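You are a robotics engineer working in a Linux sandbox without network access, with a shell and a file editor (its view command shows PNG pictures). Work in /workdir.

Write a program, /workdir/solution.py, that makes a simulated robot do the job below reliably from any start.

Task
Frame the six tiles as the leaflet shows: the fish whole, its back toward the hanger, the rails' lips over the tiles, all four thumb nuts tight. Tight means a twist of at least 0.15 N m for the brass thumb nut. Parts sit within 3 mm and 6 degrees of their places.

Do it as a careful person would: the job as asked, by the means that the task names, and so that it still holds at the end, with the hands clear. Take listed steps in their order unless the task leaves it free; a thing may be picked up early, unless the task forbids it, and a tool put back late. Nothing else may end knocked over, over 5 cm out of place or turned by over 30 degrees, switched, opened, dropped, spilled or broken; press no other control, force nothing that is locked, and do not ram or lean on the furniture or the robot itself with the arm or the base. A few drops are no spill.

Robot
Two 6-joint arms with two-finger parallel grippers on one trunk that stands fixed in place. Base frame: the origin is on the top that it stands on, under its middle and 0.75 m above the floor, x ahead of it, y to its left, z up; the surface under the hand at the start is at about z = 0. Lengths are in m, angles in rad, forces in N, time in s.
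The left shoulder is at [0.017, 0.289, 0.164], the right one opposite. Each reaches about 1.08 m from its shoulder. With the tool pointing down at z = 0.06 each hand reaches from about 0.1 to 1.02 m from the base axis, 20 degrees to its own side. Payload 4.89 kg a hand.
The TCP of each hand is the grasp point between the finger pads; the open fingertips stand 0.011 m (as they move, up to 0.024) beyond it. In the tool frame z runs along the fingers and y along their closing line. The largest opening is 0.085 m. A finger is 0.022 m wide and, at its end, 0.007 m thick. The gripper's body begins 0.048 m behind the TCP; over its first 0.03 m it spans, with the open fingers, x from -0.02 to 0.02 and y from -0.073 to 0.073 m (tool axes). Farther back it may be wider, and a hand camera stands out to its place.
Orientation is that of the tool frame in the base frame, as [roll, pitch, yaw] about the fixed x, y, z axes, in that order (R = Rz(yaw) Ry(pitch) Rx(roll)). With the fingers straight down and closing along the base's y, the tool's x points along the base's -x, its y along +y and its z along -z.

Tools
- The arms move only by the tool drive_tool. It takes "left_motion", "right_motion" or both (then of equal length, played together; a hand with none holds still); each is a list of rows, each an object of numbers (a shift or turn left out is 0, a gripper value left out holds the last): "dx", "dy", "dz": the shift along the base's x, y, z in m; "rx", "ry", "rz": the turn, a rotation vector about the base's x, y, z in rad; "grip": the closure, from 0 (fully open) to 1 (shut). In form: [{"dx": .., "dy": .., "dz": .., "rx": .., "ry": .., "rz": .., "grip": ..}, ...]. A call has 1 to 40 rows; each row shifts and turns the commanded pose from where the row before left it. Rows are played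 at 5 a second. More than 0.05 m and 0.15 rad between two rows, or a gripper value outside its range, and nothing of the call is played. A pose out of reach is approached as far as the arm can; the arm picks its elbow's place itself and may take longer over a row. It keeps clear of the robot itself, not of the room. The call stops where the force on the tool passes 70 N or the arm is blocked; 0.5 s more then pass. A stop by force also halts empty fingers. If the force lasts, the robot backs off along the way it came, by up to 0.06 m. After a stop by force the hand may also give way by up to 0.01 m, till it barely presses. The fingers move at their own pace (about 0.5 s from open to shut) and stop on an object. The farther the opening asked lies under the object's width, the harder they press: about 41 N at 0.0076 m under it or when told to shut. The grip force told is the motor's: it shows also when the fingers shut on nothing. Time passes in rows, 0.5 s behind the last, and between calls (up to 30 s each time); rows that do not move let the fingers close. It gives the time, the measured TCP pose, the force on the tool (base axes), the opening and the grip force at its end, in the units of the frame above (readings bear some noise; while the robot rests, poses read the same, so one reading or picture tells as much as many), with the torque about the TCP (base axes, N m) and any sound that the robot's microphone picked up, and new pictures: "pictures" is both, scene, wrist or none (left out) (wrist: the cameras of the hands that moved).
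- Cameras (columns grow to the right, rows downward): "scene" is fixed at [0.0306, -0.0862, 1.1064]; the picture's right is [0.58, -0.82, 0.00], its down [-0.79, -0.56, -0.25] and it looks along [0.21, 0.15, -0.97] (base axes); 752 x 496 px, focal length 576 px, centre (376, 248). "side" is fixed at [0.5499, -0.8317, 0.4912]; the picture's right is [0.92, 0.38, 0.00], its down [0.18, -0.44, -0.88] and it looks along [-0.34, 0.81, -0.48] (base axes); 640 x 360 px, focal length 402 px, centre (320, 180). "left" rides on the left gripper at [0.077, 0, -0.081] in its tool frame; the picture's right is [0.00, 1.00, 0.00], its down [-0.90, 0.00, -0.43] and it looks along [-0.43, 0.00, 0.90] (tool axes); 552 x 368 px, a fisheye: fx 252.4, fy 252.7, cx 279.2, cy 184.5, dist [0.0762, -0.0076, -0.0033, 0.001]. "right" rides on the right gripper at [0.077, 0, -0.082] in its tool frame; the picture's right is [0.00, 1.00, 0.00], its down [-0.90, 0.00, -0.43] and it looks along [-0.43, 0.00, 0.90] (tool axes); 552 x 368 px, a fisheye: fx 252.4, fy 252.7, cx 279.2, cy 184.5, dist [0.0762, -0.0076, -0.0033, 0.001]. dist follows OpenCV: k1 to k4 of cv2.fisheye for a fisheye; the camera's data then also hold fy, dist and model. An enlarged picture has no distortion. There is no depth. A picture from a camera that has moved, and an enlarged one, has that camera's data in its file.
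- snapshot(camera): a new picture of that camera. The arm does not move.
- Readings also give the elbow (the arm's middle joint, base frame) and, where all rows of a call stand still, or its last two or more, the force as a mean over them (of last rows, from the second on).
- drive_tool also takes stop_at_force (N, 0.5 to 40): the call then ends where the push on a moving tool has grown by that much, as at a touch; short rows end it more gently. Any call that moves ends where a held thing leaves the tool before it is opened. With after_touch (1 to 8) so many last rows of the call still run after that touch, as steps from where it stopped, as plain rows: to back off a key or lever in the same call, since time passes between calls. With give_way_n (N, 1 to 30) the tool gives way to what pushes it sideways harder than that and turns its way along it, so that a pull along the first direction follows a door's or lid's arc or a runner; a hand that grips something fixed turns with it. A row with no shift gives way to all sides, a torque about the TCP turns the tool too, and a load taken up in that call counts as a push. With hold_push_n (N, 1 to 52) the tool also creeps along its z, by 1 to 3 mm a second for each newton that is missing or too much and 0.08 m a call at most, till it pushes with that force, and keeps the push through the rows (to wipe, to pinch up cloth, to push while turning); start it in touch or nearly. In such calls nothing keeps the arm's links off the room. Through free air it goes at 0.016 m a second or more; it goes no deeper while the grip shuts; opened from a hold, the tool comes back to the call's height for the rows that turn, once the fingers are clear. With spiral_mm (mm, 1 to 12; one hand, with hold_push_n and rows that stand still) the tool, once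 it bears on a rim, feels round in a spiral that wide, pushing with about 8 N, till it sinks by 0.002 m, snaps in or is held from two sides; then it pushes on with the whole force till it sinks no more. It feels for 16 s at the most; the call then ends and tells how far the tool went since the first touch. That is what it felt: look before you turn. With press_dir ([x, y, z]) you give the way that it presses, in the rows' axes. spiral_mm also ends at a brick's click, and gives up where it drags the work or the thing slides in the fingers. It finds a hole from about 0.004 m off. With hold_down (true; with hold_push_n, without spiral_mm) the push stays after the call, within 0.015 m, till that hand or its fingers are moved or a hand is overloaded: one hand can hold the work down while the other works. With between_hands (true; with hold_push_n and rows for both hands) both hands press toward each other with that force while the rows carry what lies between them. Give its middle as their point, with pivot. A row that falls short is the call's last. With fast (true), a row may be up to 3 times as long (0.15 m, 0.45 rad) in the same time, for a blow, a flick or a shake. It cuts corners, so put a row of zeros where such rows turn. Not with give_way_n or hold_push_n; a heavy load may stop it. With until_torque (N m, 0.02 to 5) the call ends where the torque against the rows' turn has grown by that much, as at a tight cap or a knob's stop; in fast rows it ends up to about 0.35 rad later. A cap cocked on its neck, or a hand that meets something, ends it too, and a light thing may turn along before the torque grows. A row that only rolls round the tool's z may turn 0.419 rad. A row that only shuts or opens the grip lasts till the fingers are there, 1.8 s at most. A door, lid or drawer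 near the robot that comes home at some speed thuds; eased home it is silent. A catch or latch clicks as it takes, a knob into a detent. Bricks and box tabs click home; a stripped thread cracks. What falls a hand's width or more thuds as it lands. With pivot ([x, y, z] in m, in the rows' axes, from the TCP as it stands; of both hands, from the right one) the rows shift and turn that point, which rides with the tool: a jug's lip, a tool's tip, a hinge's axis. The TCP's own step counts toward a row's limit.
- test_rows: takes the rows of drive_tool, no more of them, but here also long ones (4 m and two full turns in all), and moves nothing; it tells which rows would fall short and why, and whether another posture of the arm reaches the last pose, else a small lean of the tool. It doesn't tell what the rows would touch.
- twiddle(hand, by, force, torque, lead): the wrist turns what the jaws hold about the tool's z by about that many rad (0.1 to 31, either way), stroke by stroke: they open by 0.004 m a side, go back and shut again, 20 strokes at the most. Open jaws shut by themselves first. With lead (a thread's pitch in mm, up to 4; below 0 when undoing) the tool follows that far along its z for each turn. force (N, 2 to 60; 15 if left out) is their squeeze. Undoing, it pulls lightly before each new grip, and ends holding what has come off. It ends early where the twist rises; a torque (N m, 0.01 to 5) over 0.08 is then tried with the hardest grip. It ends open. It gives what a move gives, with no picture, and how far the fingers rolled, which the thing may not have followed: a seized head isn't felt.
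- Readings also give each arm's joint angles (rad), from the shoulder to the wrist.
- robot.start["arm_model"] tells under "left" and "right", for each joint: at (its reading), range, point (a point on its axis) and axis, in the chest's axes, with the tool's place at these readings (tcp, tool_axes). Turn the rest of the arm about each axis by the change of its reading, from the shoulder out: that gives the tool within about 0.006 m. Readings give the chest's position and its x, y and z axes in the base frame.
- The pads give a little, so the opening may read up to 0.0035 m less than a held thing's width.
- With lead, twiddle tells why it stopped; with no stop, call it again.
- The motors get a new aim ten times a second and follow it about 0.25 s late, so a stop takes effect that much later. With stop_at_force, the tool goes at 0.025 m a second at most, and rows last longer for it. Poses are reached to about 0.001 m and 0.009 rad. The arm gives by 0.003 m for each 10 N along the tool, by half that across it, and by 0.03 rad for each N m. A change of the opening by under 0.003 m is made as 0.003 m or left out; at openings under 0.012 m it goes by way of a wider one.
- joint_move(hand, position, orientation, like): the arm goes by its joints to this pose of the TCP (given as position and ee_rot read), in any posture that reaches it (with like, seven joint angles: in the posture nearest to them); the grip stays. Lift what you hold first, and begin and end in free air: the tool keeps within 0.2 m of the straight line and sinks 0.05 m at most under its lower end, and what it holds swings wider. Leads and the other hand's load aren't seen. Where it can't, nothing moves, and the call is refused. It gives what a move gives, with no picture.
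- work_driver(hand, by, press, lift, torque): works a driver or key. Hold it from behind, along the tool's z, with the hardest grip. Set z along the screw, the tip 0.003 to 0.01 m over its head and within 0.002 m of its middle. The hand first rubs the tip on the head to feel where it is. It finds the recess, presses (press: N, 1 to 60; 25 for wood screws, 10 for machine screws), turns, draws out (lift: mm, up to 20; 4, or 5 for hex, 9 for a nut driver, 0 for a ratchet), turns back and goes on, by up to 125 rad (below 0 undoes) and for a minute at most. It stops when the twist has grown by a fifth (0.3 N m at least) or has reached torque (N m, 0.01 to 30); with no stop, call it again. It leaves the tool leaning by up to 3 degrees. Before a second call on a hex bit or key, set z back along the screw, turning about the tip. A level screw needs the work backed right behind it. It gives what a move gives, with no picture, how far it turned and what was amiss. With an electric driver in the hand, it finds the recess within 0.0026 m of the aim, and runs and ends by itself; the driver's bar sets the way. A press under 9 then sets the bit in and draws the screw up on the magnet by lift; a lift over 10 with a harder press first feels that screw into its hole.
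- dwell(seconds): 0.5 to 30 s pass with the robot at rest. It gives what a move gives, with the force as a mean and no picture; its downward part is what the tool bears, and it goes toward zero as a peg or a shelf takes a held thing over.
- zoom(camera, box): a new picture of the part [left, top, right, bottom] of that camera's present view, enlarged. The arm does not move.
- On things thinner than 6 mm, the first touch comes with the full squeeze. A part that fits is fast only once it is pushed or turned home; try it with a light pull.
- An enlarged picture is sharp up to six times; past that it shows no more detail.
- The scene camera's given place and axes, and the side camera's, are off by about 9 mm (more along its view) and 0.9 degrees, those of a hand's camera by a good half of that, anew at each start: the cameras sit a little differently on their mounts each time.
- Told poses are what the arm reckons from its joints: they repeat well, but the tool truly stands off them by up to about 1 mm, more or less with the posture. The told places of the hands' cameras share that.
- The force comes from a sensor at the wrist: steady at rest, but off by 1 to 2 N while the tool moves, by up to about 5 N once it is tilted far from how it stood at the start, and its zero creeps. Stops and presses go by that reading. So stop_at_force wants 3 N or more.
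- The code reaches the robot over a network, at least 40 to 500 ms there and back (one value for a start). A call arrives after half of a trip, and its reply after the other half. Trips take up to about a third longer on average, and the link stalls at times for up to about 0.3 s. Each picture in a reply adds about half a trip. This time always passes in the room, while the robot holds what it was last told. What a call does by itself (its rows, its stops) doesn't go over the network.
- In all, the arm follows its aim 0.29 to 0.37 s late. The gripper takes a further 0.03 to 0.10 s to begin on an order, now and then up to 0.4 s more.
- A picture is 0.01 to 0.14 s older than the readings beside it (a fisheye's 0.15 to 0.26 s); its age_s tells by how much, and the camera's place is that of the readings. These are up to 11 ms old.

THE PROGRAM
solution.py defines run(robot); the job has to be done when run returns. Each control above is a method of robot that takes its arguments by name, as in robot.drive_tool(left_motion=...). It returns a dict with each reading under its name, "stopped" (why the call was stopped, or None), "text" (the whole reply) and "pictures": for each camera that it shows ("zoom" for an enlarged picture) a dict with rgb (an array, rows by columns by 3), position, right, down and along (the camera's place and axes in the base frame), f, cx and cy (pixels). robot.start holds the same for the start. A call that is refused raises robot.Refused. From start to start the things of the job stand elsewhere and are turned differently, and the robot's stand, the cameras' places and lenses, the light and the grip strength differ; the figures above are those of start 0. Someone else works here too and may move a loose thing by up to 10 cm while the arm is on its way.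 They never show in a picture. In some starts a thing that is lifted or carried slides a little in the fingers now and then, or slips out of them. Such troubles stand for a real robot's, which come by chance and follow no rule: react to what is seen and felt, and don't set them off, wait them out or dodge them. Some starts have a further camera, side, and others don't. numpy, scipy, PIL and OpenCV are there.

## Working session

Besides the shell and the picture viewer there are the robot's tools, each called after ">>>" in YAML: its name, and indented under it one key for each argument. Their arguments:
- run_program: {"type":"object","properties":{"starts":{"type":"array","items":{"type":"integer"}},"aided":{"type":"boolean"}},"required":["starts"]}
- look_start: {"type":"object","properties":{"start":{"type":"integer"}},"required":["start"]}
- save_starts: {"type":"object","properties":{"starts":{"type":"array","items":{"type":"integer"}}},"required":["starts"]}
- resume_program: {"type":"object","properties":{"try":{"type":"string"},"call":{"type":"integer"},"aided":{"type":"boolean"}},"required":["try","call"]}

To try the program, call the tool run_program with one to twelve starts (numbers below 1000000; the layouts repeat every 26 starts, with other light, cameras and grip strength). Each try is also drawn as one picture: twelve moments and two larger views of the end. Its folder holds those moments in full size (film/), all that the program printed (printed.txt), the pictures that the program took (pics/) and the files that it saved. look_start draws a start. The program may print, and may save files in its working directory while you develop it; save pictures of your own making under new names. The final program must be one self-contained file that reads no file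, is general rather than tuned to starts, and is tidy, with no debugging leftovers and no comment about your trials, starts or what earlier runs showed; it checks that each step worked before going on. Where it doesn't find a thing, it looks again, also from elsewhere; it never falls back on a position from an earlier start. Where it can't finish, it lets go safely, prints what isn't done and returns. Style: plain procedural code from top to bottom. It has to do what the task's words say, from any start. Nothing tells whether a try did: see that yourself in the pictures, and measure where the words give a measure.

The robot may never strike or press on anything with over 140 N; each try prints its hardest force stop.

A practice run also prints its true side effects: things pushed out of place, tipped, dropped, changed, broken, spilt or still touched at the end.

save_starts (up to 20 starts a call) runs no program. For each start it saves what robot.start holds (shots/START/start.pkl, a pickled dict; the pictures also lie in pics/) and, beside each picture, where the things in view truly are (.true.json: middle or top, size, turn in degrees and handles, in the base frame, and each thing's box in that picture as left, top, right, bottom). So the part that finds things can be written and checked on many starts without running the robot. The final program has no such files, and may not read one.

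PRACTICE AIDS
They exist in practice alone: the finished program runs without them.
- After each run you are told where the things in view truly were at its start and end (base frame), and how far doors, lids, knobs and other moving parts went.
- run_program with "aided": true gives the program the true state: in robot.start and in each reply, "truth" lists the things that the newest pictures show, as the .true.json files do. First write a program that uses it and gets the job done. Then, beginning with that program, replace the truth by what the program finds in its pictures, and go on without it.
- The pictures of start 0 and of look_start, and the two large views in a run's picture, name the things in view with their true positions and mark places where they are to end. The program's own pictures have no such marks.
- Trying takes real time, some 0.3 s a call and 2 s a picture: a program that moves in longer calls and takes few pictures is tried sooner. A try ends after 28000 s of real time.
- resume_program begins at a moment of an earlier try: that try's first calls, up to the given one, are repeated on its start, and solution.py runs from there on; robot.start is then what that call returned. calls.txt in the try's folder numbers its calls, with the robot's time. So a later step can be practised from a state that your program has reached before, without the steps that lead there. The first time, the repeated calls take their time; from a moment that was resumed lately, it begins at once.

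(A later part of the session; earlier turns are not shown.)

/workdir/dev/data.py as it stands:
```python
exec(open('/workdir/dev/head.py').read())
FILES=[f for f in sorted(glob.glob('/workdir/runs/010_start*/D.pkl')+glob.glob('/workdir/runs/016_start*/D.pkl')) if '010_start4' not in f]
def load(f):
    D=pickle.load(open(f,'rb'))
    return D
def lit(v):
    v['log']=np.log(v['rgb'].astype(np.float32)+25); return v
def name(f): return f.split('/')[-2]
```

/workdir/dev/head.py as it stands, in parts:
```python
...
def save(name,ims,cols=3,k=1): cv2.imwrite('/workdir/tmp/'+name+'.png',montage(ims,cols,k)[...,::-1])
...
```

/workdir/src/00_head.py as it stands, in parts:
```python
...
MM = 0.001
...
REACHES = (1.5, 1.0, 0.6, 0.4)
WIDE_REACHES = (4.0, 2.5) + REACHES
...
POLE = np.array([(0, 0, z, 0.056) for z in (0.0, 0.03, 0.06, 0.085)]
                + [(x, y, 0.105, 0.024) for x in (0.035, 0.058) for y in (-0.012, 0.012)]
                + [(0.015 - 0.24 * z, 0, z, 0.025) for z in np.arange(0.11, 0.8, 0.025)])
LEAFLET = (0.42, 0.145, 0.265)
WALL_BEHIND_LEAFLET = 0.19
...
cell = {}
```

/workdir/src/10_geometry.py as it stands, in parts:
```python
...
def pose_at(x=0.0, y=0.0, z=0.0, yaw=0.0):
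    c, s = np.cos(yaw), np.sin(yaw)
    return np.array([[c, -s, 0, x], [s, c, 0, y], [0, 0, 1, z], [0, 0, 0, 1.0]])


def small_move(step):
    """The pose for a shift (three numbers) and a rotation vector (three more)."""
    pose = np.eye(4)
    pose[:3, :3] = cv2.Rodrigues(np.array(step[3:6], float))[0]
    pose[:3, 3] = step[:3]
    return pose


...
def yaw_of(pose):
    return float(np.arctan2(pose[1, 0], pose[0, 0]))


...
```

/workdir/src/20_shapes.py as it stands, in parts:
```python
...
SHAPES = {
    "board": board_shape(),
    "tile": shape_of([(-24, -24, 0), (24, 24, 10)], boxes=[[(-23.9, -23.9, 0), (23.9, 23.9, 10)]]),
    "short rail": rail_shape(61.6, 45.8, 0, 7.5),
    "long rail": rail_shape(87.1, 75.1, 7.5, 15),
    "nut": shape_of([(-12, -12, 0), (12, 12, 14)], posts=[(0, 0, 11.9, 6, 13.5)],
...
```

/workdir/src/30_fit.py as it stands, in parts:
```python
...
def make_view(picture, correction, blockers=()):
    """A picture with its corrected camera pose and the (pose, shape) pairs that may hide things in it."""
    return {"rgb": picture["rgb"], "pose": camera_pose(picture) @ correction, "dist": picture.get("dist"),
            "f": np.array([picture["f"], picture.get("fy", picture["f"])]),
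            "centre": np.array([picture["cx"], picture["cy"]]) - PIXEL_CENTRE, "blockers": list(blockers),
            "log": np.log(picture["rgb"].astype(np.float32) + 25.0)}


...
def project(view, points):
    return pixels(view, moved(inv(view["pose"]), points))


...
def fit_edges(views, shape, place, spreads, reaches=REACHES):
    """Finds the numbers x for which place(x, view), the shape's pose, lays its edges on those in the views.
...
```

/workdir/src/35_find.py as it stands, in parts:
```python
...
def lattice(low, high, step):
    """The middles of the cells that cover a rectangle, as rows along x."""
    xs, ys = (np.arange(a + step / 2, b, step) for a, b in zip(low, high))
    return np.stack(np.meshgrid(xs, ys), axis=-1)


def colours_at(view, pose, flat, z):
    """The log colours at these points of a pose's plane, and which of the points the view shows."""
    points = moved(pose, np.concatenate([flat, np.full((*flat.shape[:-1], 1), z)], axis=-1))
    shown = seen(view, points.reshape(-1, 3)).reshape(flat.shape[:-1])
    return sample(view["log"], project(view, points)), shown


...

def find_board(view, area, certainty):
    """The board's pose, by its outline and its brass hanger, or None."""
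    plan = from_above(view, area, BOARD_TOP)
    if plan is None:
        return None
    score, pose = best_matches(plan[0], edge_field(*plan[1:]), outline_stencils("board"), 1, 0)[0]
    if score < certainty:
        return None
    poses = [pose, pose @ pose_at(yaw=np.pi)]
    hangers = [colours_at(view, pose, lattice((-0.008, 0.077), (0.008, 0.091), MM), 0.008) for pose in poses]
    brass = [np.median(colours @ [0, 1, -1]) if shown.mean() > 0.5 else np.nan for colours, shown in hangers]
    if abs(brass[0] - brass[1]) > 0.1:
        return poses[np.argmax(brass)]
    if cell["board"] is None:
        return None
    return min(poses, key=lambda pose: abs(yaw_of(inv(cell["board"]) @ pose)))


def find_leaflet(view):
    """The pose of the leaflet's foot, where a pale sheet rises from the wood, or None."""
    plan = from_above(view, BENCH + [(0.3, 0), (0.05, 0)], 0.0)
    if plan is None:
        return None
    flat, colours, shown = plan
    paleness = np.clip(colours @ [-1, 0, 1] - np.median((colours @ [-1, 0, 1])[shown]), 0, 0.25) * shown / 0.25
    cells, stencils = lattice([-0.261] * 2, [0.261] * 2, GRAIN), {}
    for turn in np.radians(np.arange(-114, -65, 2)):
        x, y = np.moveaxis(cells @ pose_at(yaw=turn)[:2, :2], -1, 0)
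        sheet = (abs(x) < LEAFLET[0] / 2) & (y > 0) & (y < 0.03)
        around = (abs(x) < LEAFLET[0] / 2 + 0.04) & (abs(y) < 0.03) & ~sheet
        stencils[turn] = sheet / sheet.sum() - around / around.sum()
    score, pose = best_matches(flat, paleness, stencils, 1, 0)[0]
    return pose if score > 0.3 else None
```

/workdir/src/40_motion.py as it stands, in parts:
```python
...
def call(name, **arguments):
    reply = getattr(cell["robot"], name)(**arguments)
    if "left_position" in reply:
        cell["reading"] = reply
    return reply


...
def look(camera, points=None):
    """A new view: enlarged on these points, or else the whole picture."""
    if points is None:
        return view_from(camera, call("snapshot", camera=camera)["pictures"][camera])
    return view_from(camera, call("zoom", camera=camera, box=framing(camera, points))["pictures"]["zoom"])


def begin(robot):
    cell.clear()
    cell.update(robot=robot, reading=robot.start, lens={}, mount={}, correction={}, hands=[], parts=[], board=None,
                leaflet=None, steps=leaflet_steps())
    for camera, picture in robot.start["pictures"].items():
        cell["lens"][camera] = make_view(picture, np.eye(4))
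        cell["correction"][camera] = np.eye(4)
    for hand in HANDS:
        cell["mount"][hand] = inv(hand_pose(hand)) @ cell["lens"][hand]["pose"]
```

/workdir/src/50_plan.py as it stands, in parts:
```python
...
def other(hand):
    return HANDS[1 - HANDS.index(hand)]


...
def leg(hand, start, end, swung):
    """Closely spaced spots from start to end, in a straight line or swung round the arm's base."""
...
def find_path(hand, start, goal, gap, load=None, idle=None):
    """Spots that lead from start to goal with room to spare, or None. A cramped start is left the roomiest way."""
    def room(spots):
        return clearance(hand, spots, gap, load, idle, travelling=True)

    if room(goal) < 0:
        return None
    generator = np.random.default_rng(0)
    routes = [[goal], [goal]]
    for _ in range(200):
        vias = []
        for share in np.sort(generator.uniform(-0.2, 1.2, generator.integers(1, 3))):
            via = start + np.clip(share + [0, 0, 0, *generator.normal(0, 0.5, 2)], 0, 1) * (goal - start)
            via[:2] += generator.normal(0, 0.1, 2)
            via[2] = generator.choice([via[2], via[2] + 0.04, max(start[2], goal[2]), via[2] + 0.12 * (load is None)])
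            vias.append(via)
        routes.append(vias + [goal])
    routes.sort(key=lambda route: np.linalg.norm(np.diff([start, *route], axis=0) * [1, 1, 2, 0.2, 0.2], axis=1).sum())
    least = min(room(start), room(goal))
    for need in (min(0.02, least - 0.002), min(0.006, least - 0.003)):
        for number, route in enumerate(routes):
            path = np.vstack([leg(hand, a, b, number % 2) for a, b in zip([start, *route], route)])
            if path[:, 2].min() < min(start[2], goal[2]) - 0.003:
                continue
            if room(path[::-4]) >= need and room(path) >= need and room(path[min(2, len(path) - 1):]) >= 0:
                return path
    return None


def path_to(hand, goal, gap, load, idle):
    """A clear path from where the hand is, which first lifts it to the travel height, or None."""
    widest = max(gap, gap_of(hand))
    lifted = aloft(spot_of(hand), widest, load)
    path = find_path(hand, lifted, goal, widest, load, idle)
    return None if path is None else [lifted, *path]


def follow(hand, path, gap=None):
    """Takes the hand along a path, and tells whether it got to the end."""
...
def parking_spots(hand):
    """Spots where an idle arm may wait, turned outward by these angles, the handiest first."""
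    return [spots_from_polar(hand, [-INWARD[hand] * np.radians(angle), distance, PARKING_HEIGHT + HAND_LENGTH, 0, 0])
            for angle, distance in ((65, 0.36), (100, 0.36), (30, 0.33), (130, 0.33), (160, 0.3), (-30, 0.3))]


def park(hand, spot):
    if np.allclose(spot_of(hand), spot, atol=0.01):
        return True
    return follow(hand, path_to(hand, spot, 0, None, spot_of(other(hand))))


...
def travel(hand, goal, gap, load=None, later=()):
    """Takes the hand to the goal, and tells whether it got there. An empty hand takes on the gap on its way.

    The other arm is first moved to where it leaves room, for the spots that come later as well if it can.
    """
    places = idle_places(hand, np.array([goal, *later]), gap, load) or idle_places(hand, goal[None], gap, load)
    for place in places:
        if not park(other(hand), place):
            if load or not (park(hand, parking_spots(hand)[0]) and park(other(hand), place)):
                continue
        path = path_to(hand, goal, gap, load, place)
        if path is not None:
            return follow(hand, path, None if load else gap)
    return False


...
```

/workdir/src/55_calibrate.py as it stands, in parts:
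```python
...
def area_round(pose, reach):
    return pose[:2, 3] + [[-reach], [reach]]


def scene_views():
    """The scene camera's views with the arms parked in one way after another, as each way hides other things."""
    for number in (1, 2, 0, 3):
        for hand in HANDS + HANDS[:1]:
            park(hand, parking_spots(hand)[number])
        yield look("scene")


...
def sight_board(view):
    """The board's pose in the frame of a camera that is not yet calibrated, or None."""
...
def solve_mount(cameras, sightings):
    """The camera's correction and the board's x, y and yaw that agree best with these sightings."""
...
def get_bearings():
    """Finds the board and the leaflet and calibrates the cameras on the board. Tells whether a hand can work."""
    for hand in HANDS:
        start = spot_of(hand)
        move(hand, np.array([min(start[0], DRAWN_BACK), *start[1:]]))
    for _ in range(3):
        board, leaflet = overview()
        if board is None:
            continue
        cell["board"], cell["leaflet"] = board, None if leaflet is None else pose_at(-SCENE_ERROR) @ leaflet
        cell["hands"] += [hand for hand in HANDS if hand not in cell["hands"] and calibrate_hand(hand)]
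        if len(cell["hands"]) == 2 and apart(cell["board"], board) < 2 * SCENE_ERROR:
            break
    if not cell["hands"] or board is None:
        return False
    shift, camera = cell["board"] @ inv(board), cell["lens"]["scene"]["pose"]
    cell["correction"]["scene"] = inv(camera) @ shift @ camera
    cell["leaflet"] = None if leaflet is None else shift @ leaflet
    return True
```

View /workdir/tmp/a.png

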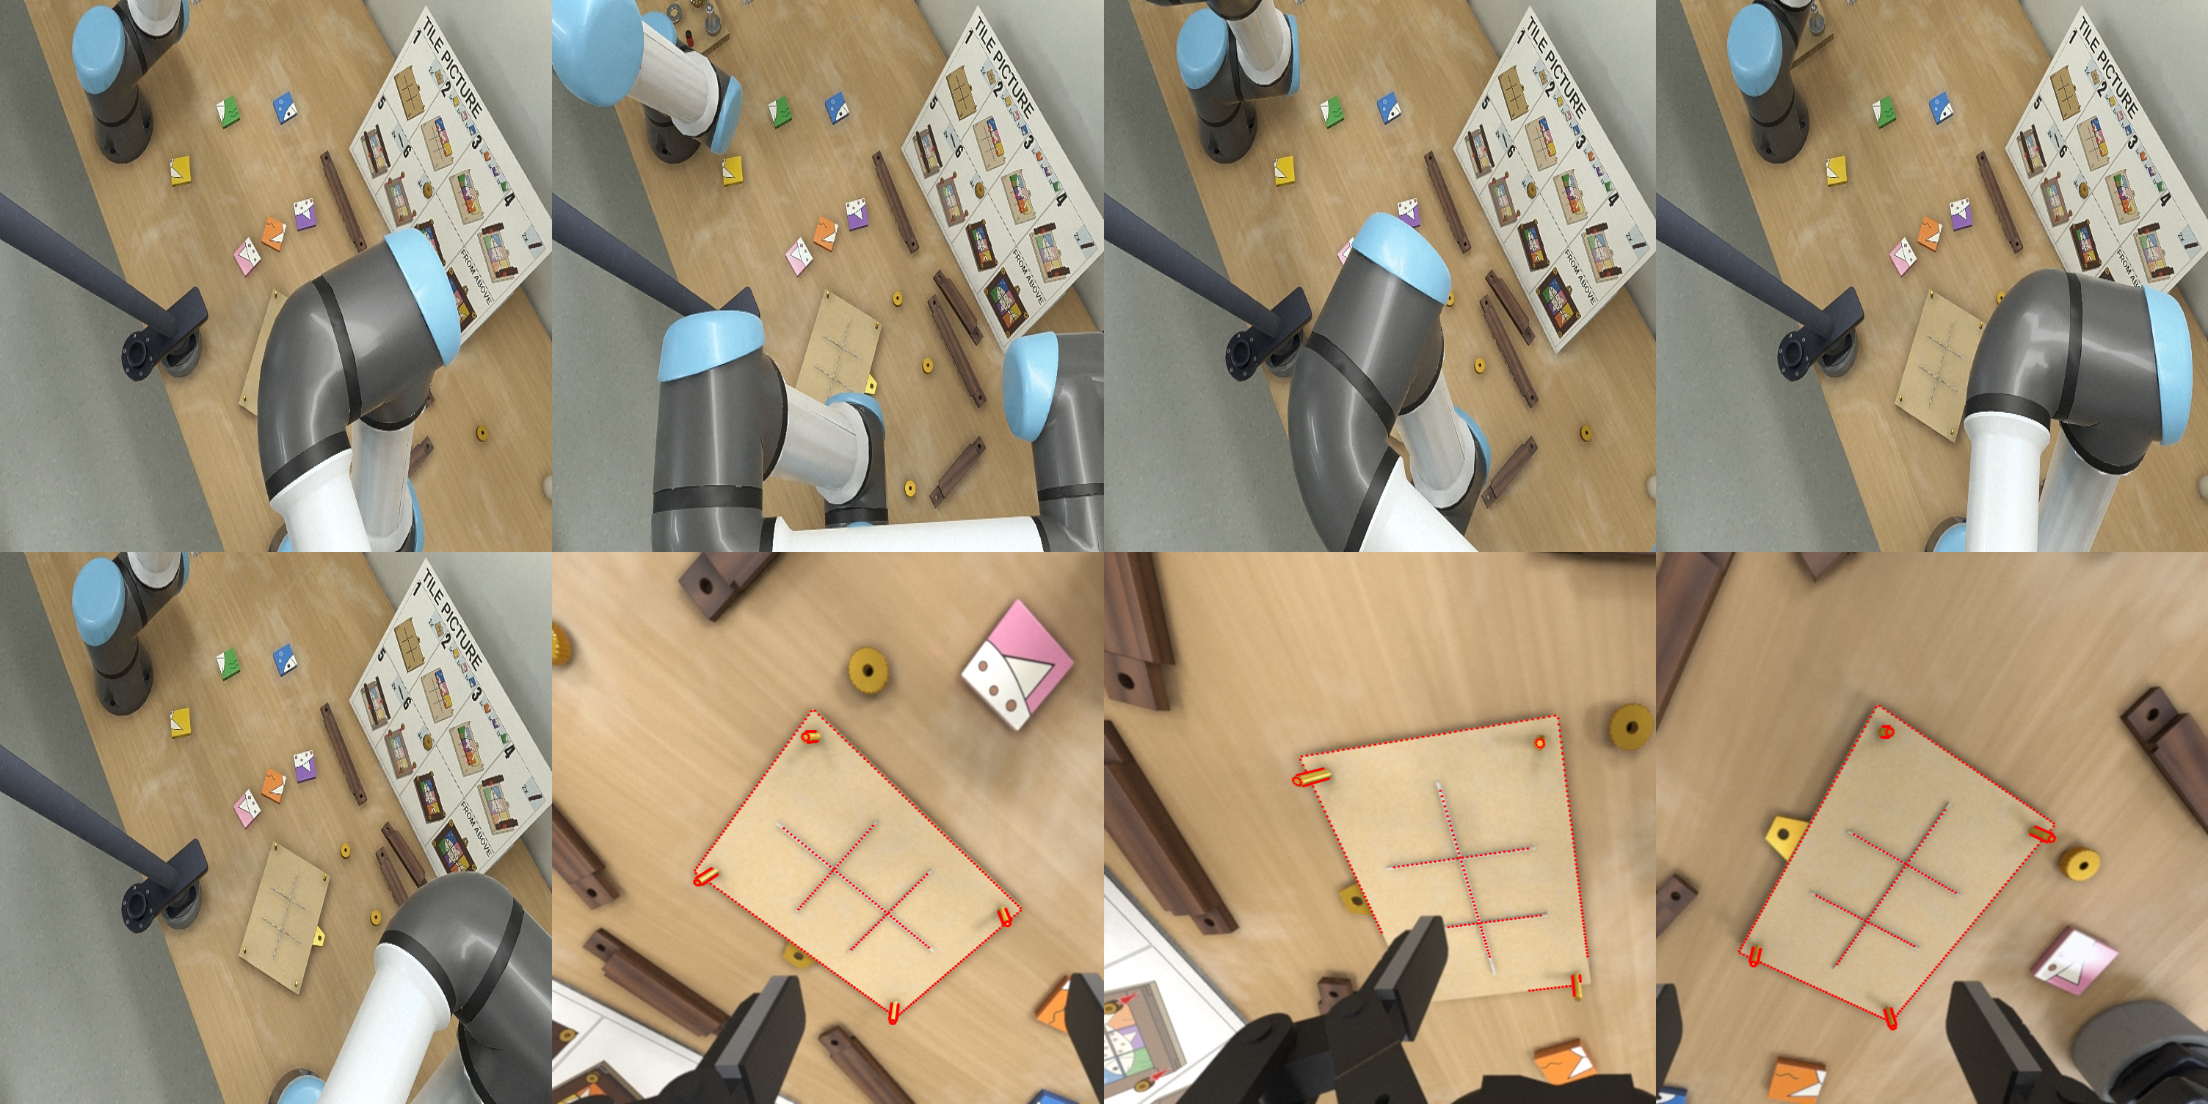

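```bash
cd /workdir && cat > tmp/c4.py <<'E'
exec(open('/workdir/dev/data.py').read())
def fmt(p): return np.round(p[:3,3]*1000,1).tolist()+np.round(np.degrees(Rotation.from_matrix(p[:3,:3]).as_rotvec()),2).tolist()
for n,h,B in ((15,'right',pose_at(.3,-.031,0,np.radians(-92))),(15,'left',pose_at(.3,-.031,0,np.radians(-92))),(16,'left',pose_at(.355,.051,0,np.radians(93))),(8,'left',pose_at(.197,-.162,0,np.radians(-145)))):
    D=load(f'runs/017_start{n}/D.pkl'); V=[lit(v) for v in D if v['camera']==h][:9]; cell['board']=B@pose_at(0,-.011)
    mount=inv(V[0]['hand'])@V[0]['pose']; S=[sight_board(v) for v in V]; V=[v for v,s in zip(V,S) if s is not None]; S=[s for s in S if s is not None]
    cams=[v['hand']@mount for v in V]; r=solve_mount(cams,S); b=pose_at(r[6],r[7],0,r[8]); print(n,h,fmt(small_move(r)))
    for c,s,v in zip(cams,S,V): v['pose']=c@small_move(r); print('   ',round(c[2,3],2),fmt(inv(b)@v['pose']@s))
    place=lambda x,view: view["pose"] @ inv(small_move(x)) @ inv(view["pose"]) @ b @ pose_at(x[6], x[7], 0, x[8])
    for R in (REACHES,WIDE_REACHES+REACHES):
        x,sh=fit_edges(V,SHAPES['board'],place,[0.005] * 3 + [0.01] * 6,R); print(fmt(small_move(x)),sh)
E
python3 tmp/c4.py
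```

```text
15 right [-0.8, 1.5, -5.5, -0.14, -0.07, 0.75]
    0.27 [-0.7, 0.8, 0.2, 0.25, 0.38, -0.12]
    0.19 [-0.4, 0.1, -0.6, 0.21, 0.25, 0.16]
    0.27 [1.1, -0.6, -0.1, 0.07, -0.09, -0.17]
    0.19 [0.6, -0.1, 0.2, 0.25, -0.13, -0.06]
    0.27 [-1.3, -0.0, 0.0, 0.41, 0.15, 0.14]
    0.19 [-0.3, 0.1, 1.1, 0.44, 0.03, 0.21]
    0.27 [-0.2, 0.8, -0.4, 0.24, -0.05, -0.09]
    0.19 [-0.3, -0.2, -0.2, 0.06, 0.12, -0.13]
    0.27 [1.6, -0.1, -0.1, 0.01, -0.41, -0.04]
[-1.0, -1.3, 0.1, -0.31, 0.28, 0.23] 0.5831679701805115
[-1.0, -1.3, 0.1, -0.31, 0.29, 0.22] 0.586434543132782
15 left [-2.0, -2.0, -15.8, -0.36, -0.11, -0.07]
    0.19 [-0.2, 0.2, 0.1, -0.11, -0.05, -0.03]
    0.27 [-0.5, -0.3, -0.0, -0.24, 0.12, -0.05]
    0.19 [0.8, 0.0, -0.1, -0.0, -0.25, -0.1]
    0.27 [-1.0, 0.7, -0.2, -0.04, 0.31, 0.27]
    0.19 [0.2, -0.1, 0.5, 0.09, -0.12, -0.05]
    0.27 [1.3, 0.1, 0.3, 0.01, -0.3, -0.06]
    0.19 [-0.0, 0.3, -0.1, 0.33, 0.0, -0.08]
    0.27 [-0.3, -1.3, -0.6, -0.37, -0.0, 0.3]
[-0.9, -0.3, 0.3, -0.09, 0.27, 0.01] 0.7029396891593933
[-0.9, -0.3, 0.3, -0.1, 0.27, 0.01] 0.7032632827758789
16 left [-0.6, -3.5, 8.9, 0.12, 0.32, 0.12]
    0.27 [-0.2, 0.3, 0.0, 0.25, 0.16, -0.03]
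    0.19 [-0.3, -0.0, 0.7, -0.07, 0.1, 0.06]
    0.27 [0.6, 0.1, -0.2, 0.24, -0.06, 0.06]
    0.19 [0.4, -0.3, 0.3, -0.21, 0.04, -0.01]
    0.27 [-0.5, 0.2, -0.2, -0.05, 0.06, 0.01]
    0.19 [-0.1, -0.6, -0.4, -0.22, 0.03, -0.04]
    0.27 [0.1, 0.2, -0.1, 0.12, -0.08, -0.05]
[0.1, -0.3, -0.3, -0.07, -0.0, 0.22] 0.7648385763168335
[0.1, -0.3, -0.3, -0.07, -0.01, 0.22] 0.7633216977119446
8 left [-1.4, 0.6, 4.1, 0.04, -0.38, 0.34]
    0.27 [0.4, -0.0, 0.0, -0.04, -0.2, 0.08]
    0.19 [-0.0, 0.2, 0.1, 0.06, 0.12, -0.06]
    0.27 [0.1, -0.4, -0.2, -0.34, -0.03, -0.01]
    0.19 [-0.4, 0.1, 0.2, -0.13, 0.24, 0.03]
    0.27 [-0.1, -0.1, -0.1, -0.15, 0.17, 0.02]
    0.19 [0.1, -0.2, -0.1, -0.07, 0.09, 0.02]
    0.27 [0.1, 0.1, -0.1, 0.07, 0.04, -0.07]
    0.19 [0.0, 0.3, 0.0, 0.07, 0.03, -0.03]
    0.27 [-0.3, -0.2, 0.1, 0.06, -0.04, 0.02]
[-0.3, 0.5, -0.2, 0.11, 0.08, 0.03] 0.9015103578567505
[-0.3, 0.5, -0.2, 0.11, 0.08, 0.03] 0.9020023941993713
```

```bash
cd /workdir && python3 - <<'E'
t=open('src/40_motion.py').read()
t=t.replace('''    if "left_position" in reply:
        cell["reading"] = reply
''','''    cell["moving"] = name == "drive_tool"
    if "left_position" in reply:
        cell["reading"] = reply
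''')
t=t.replace('''    """A new view: enlarged on these points, or else the whole picture."""
''','''    """A new view, once the arms are at rest: enlarged on these points, or else the whole picture."""
    if cell["moving"]:
        call("dwell", seconds=0.5)
''').replace("leaflet=None, steps","leaflet=None, moving=False, steps")
open('src/40_motion.py','w').write(t)

t=open('src/35_find.py').read()
a=t.index("    poses = [pose, pose @ pose_at(yaw=np.pi)]\n    hangers"); b=t.index("def find_leaflet")
t=t[:a]+'''    poses = [pose, pose @ pose_at(yaw=np.pi)]
    hung = [pose for pose in poses if has_hanger(view, pose)]
    if len(hung) == 1:
        return hung[0]
    return None if cell["board"] is None else min(poses, key=lambda pose: abs(yaw_of(inv(cell["board"]) @ pose)))


'''+t[b:]
t=t.replace('''def find_board(''','''def has_hanger(view, pose):
    """Whether there is brass where the hanger of a board at this pose would be, and none to either side of it."""
    patches = [colours_at(view, pose, lattice((x - 0.007, 0.078), (x + 0.007, 0.09), MM), 0.01) for x in (0, -0.035, 0.035)]
    brass = [np.median(colours @ [0, 1, -1]) for colours, _ in patches]
    return patches[0][1].mean() > 0.5 and brass[0] - np.median(brass[1:]) > 0.15 and brass[0] > max(brass[1:]) + 0.05


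def find_board(''')
open('src/35_find.py','w').write(t)

t=open('src/50_plan.py').read()
t=t.replace('''    routes = [[goal], [goal]]
''','''    routes = [[goal]] + [[via, goal] for via in parking_spots(hand)[:3] if load is None]
    routes += [[np.array([*goal[:2], start[2], *goal[3:]]), goal], [np.array([*start[:2], goal[2], *start[3:]]), goal]]
''')
t=t.replace('''        for number, route in enumerate(routes):
            path = np.vstack([leg(hand, a, b, number % 2) for a, b in zip([start, *route], route)])''','''        for route, swung in product(routes, (False, True)):
            path = np.vstack([leg(hand, a, b, swung) for a, b in zip([start, *route], route)])''').replace("for _ in range(200):","for _ in range(120):")
t=t.replace('''    for place in places:
        if not park(other(hand), place):
            if load or not (park(hand, parking_spots(hand)[0]) and park(other(hand), place)):
                continue
        path = path_to(hand, goal, gap, load, place)
        if path is not None:
            return follow(hand, path, None if load else gap)
    return False
''','''    for place in places[:3]:
        path = path_to(hand, goal, gap, load, place)
        if path is None:
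            continue
        if park(other(hand), place):
            return follow(hand, path, None if load else gap)
        if load is None and park(hand, parking_spots(hand)[0]) and park(other(hand), place):
            return follow(hand, path_to(hand, goal, gap, None, place), gap)
    return False
''')
open('src/50_plan.py','w').write(t)

t=open('src/55_calibrate.py').read()
t=t.replace("for number in (1, 2, 0, 3):","for number in (2, 1, 0, 3, 4):")
t=t.replace('''    shift, camera = cell["board"] @ inv(board), cell["lens"]["scene"]["pose"]
''','''    shift, camera = cell["board"] @ inv(same_way_round(board)), cell["lens"]["scene"]["pose"]
''')
open('src/55_calibrate.py','w').write(t)
t=open('src/35_find.py').read()
t=t.replace('''    return None if cell["board"] is None else min(poses, key=lambda pose: abs(yaw_of(inv(cell["board"]) @ pose)))''','''    return None if cell["board"] is None else same_way_round(pose)''')
t=t.replace('''    poses = [pose, pose @ pose_at(yaw=np.pi)]
    hung = [pose for pose in poses if has_hanger(view, pose)]''','''    hung = [way for way in (pose, pose @ pose_at(yaw=np.pi)) if has_hanger(view, way)]''')
t=t.replace('''def find_board(''','''def same_way_round(pose):
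    """A board's pose, turned by half a turn if that brings it nearer to the one last known."""
    return pose @ pose_at(yaw=np.pi * (abs(yaw_of(inv(cell["board"]) @ pose)) > np.pi / 2))


def find_board(''')
open('src/35_find.py','w').write(t)
t=open('src/00_head.py').read()
a=t.index('POLE ='); b=t.index('LEAFLET =')
t=t[:a]+'''POLE = np.array([(0, 0, z, 0.053) for z in (0.0, 0.02, 0.04)] + [(0, 0, 0.075, 0.037)]
                + [(x, y, 0.0975, 0.015) for x in np.arange(-0.056, 0.065, 0.015) for y in (-0.015, 0, 0.015)]
                + [(0.015 - 0.24 * z, 0, z, 0.025) for z in np.arange(0.11, 0.8, 0.025)])
'''+t[b:]
open('src/00_head.py','w').write(t)
E
cat > tmp/c5.py <<'E'
exec(open('/workdir/dev/data.py').read())
R=[]
for f in FILES:
    D=load(f); B=[t for t in [v for v in D if v['tag']=='parked'][0]['truth'] if t['kind']=='board'][0]['pose']
    for v in [v for v in D if v['tag'] in('parked','park2','park0')]+[v for v in D if v['tag']=='cal'][1::4]:
        lit(v); cell['board']=B; p=find_board(v,area_round(B,.2),.6)
        if p is None: continue
        p=same_way_round(p); R.append((v['tag'],has_hanger(v,p),has_hanger(v,p@pose_at(yaw=np.pi))))
        if not R[-1][1] or R[-1][2]: print(name(f),R[-1])
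print(len(R))
# mast
ims=[]
for n in (0,3,8,9,12,20):
  S=pickle.load(open(f'shots/{n}/start.pkl','rb'))['pictures']
  for c in ('scene','side'):
    if c not in S: continue
    v=make_view(S[c],np.eye(4)); im=v['rgb'].copy()
    for b in POLE:
        u=project(v,b[:3]); cv2.circle(im,tuple(int(a) for a in u),int(v['f'][0]*b[3]/np.linalg.norm(b[:3]-v['pose'][:3,3])),(255,0,0),1)
    ims.append(cv2.resize(im,(600,380)))
save('a',ims[:9],3)
E
python3 tmp/c5.py
```

```text
010_start0 ('cal', np.False_, np.False_)
010_start6 ('cal', np.False_, np.False_)
016_start13 ('cal', np.False_, np.False_)
016_start18 ('cal', np.False_, np.False_)
016_start5 ('cal', np.False_, np.False_)
69
```

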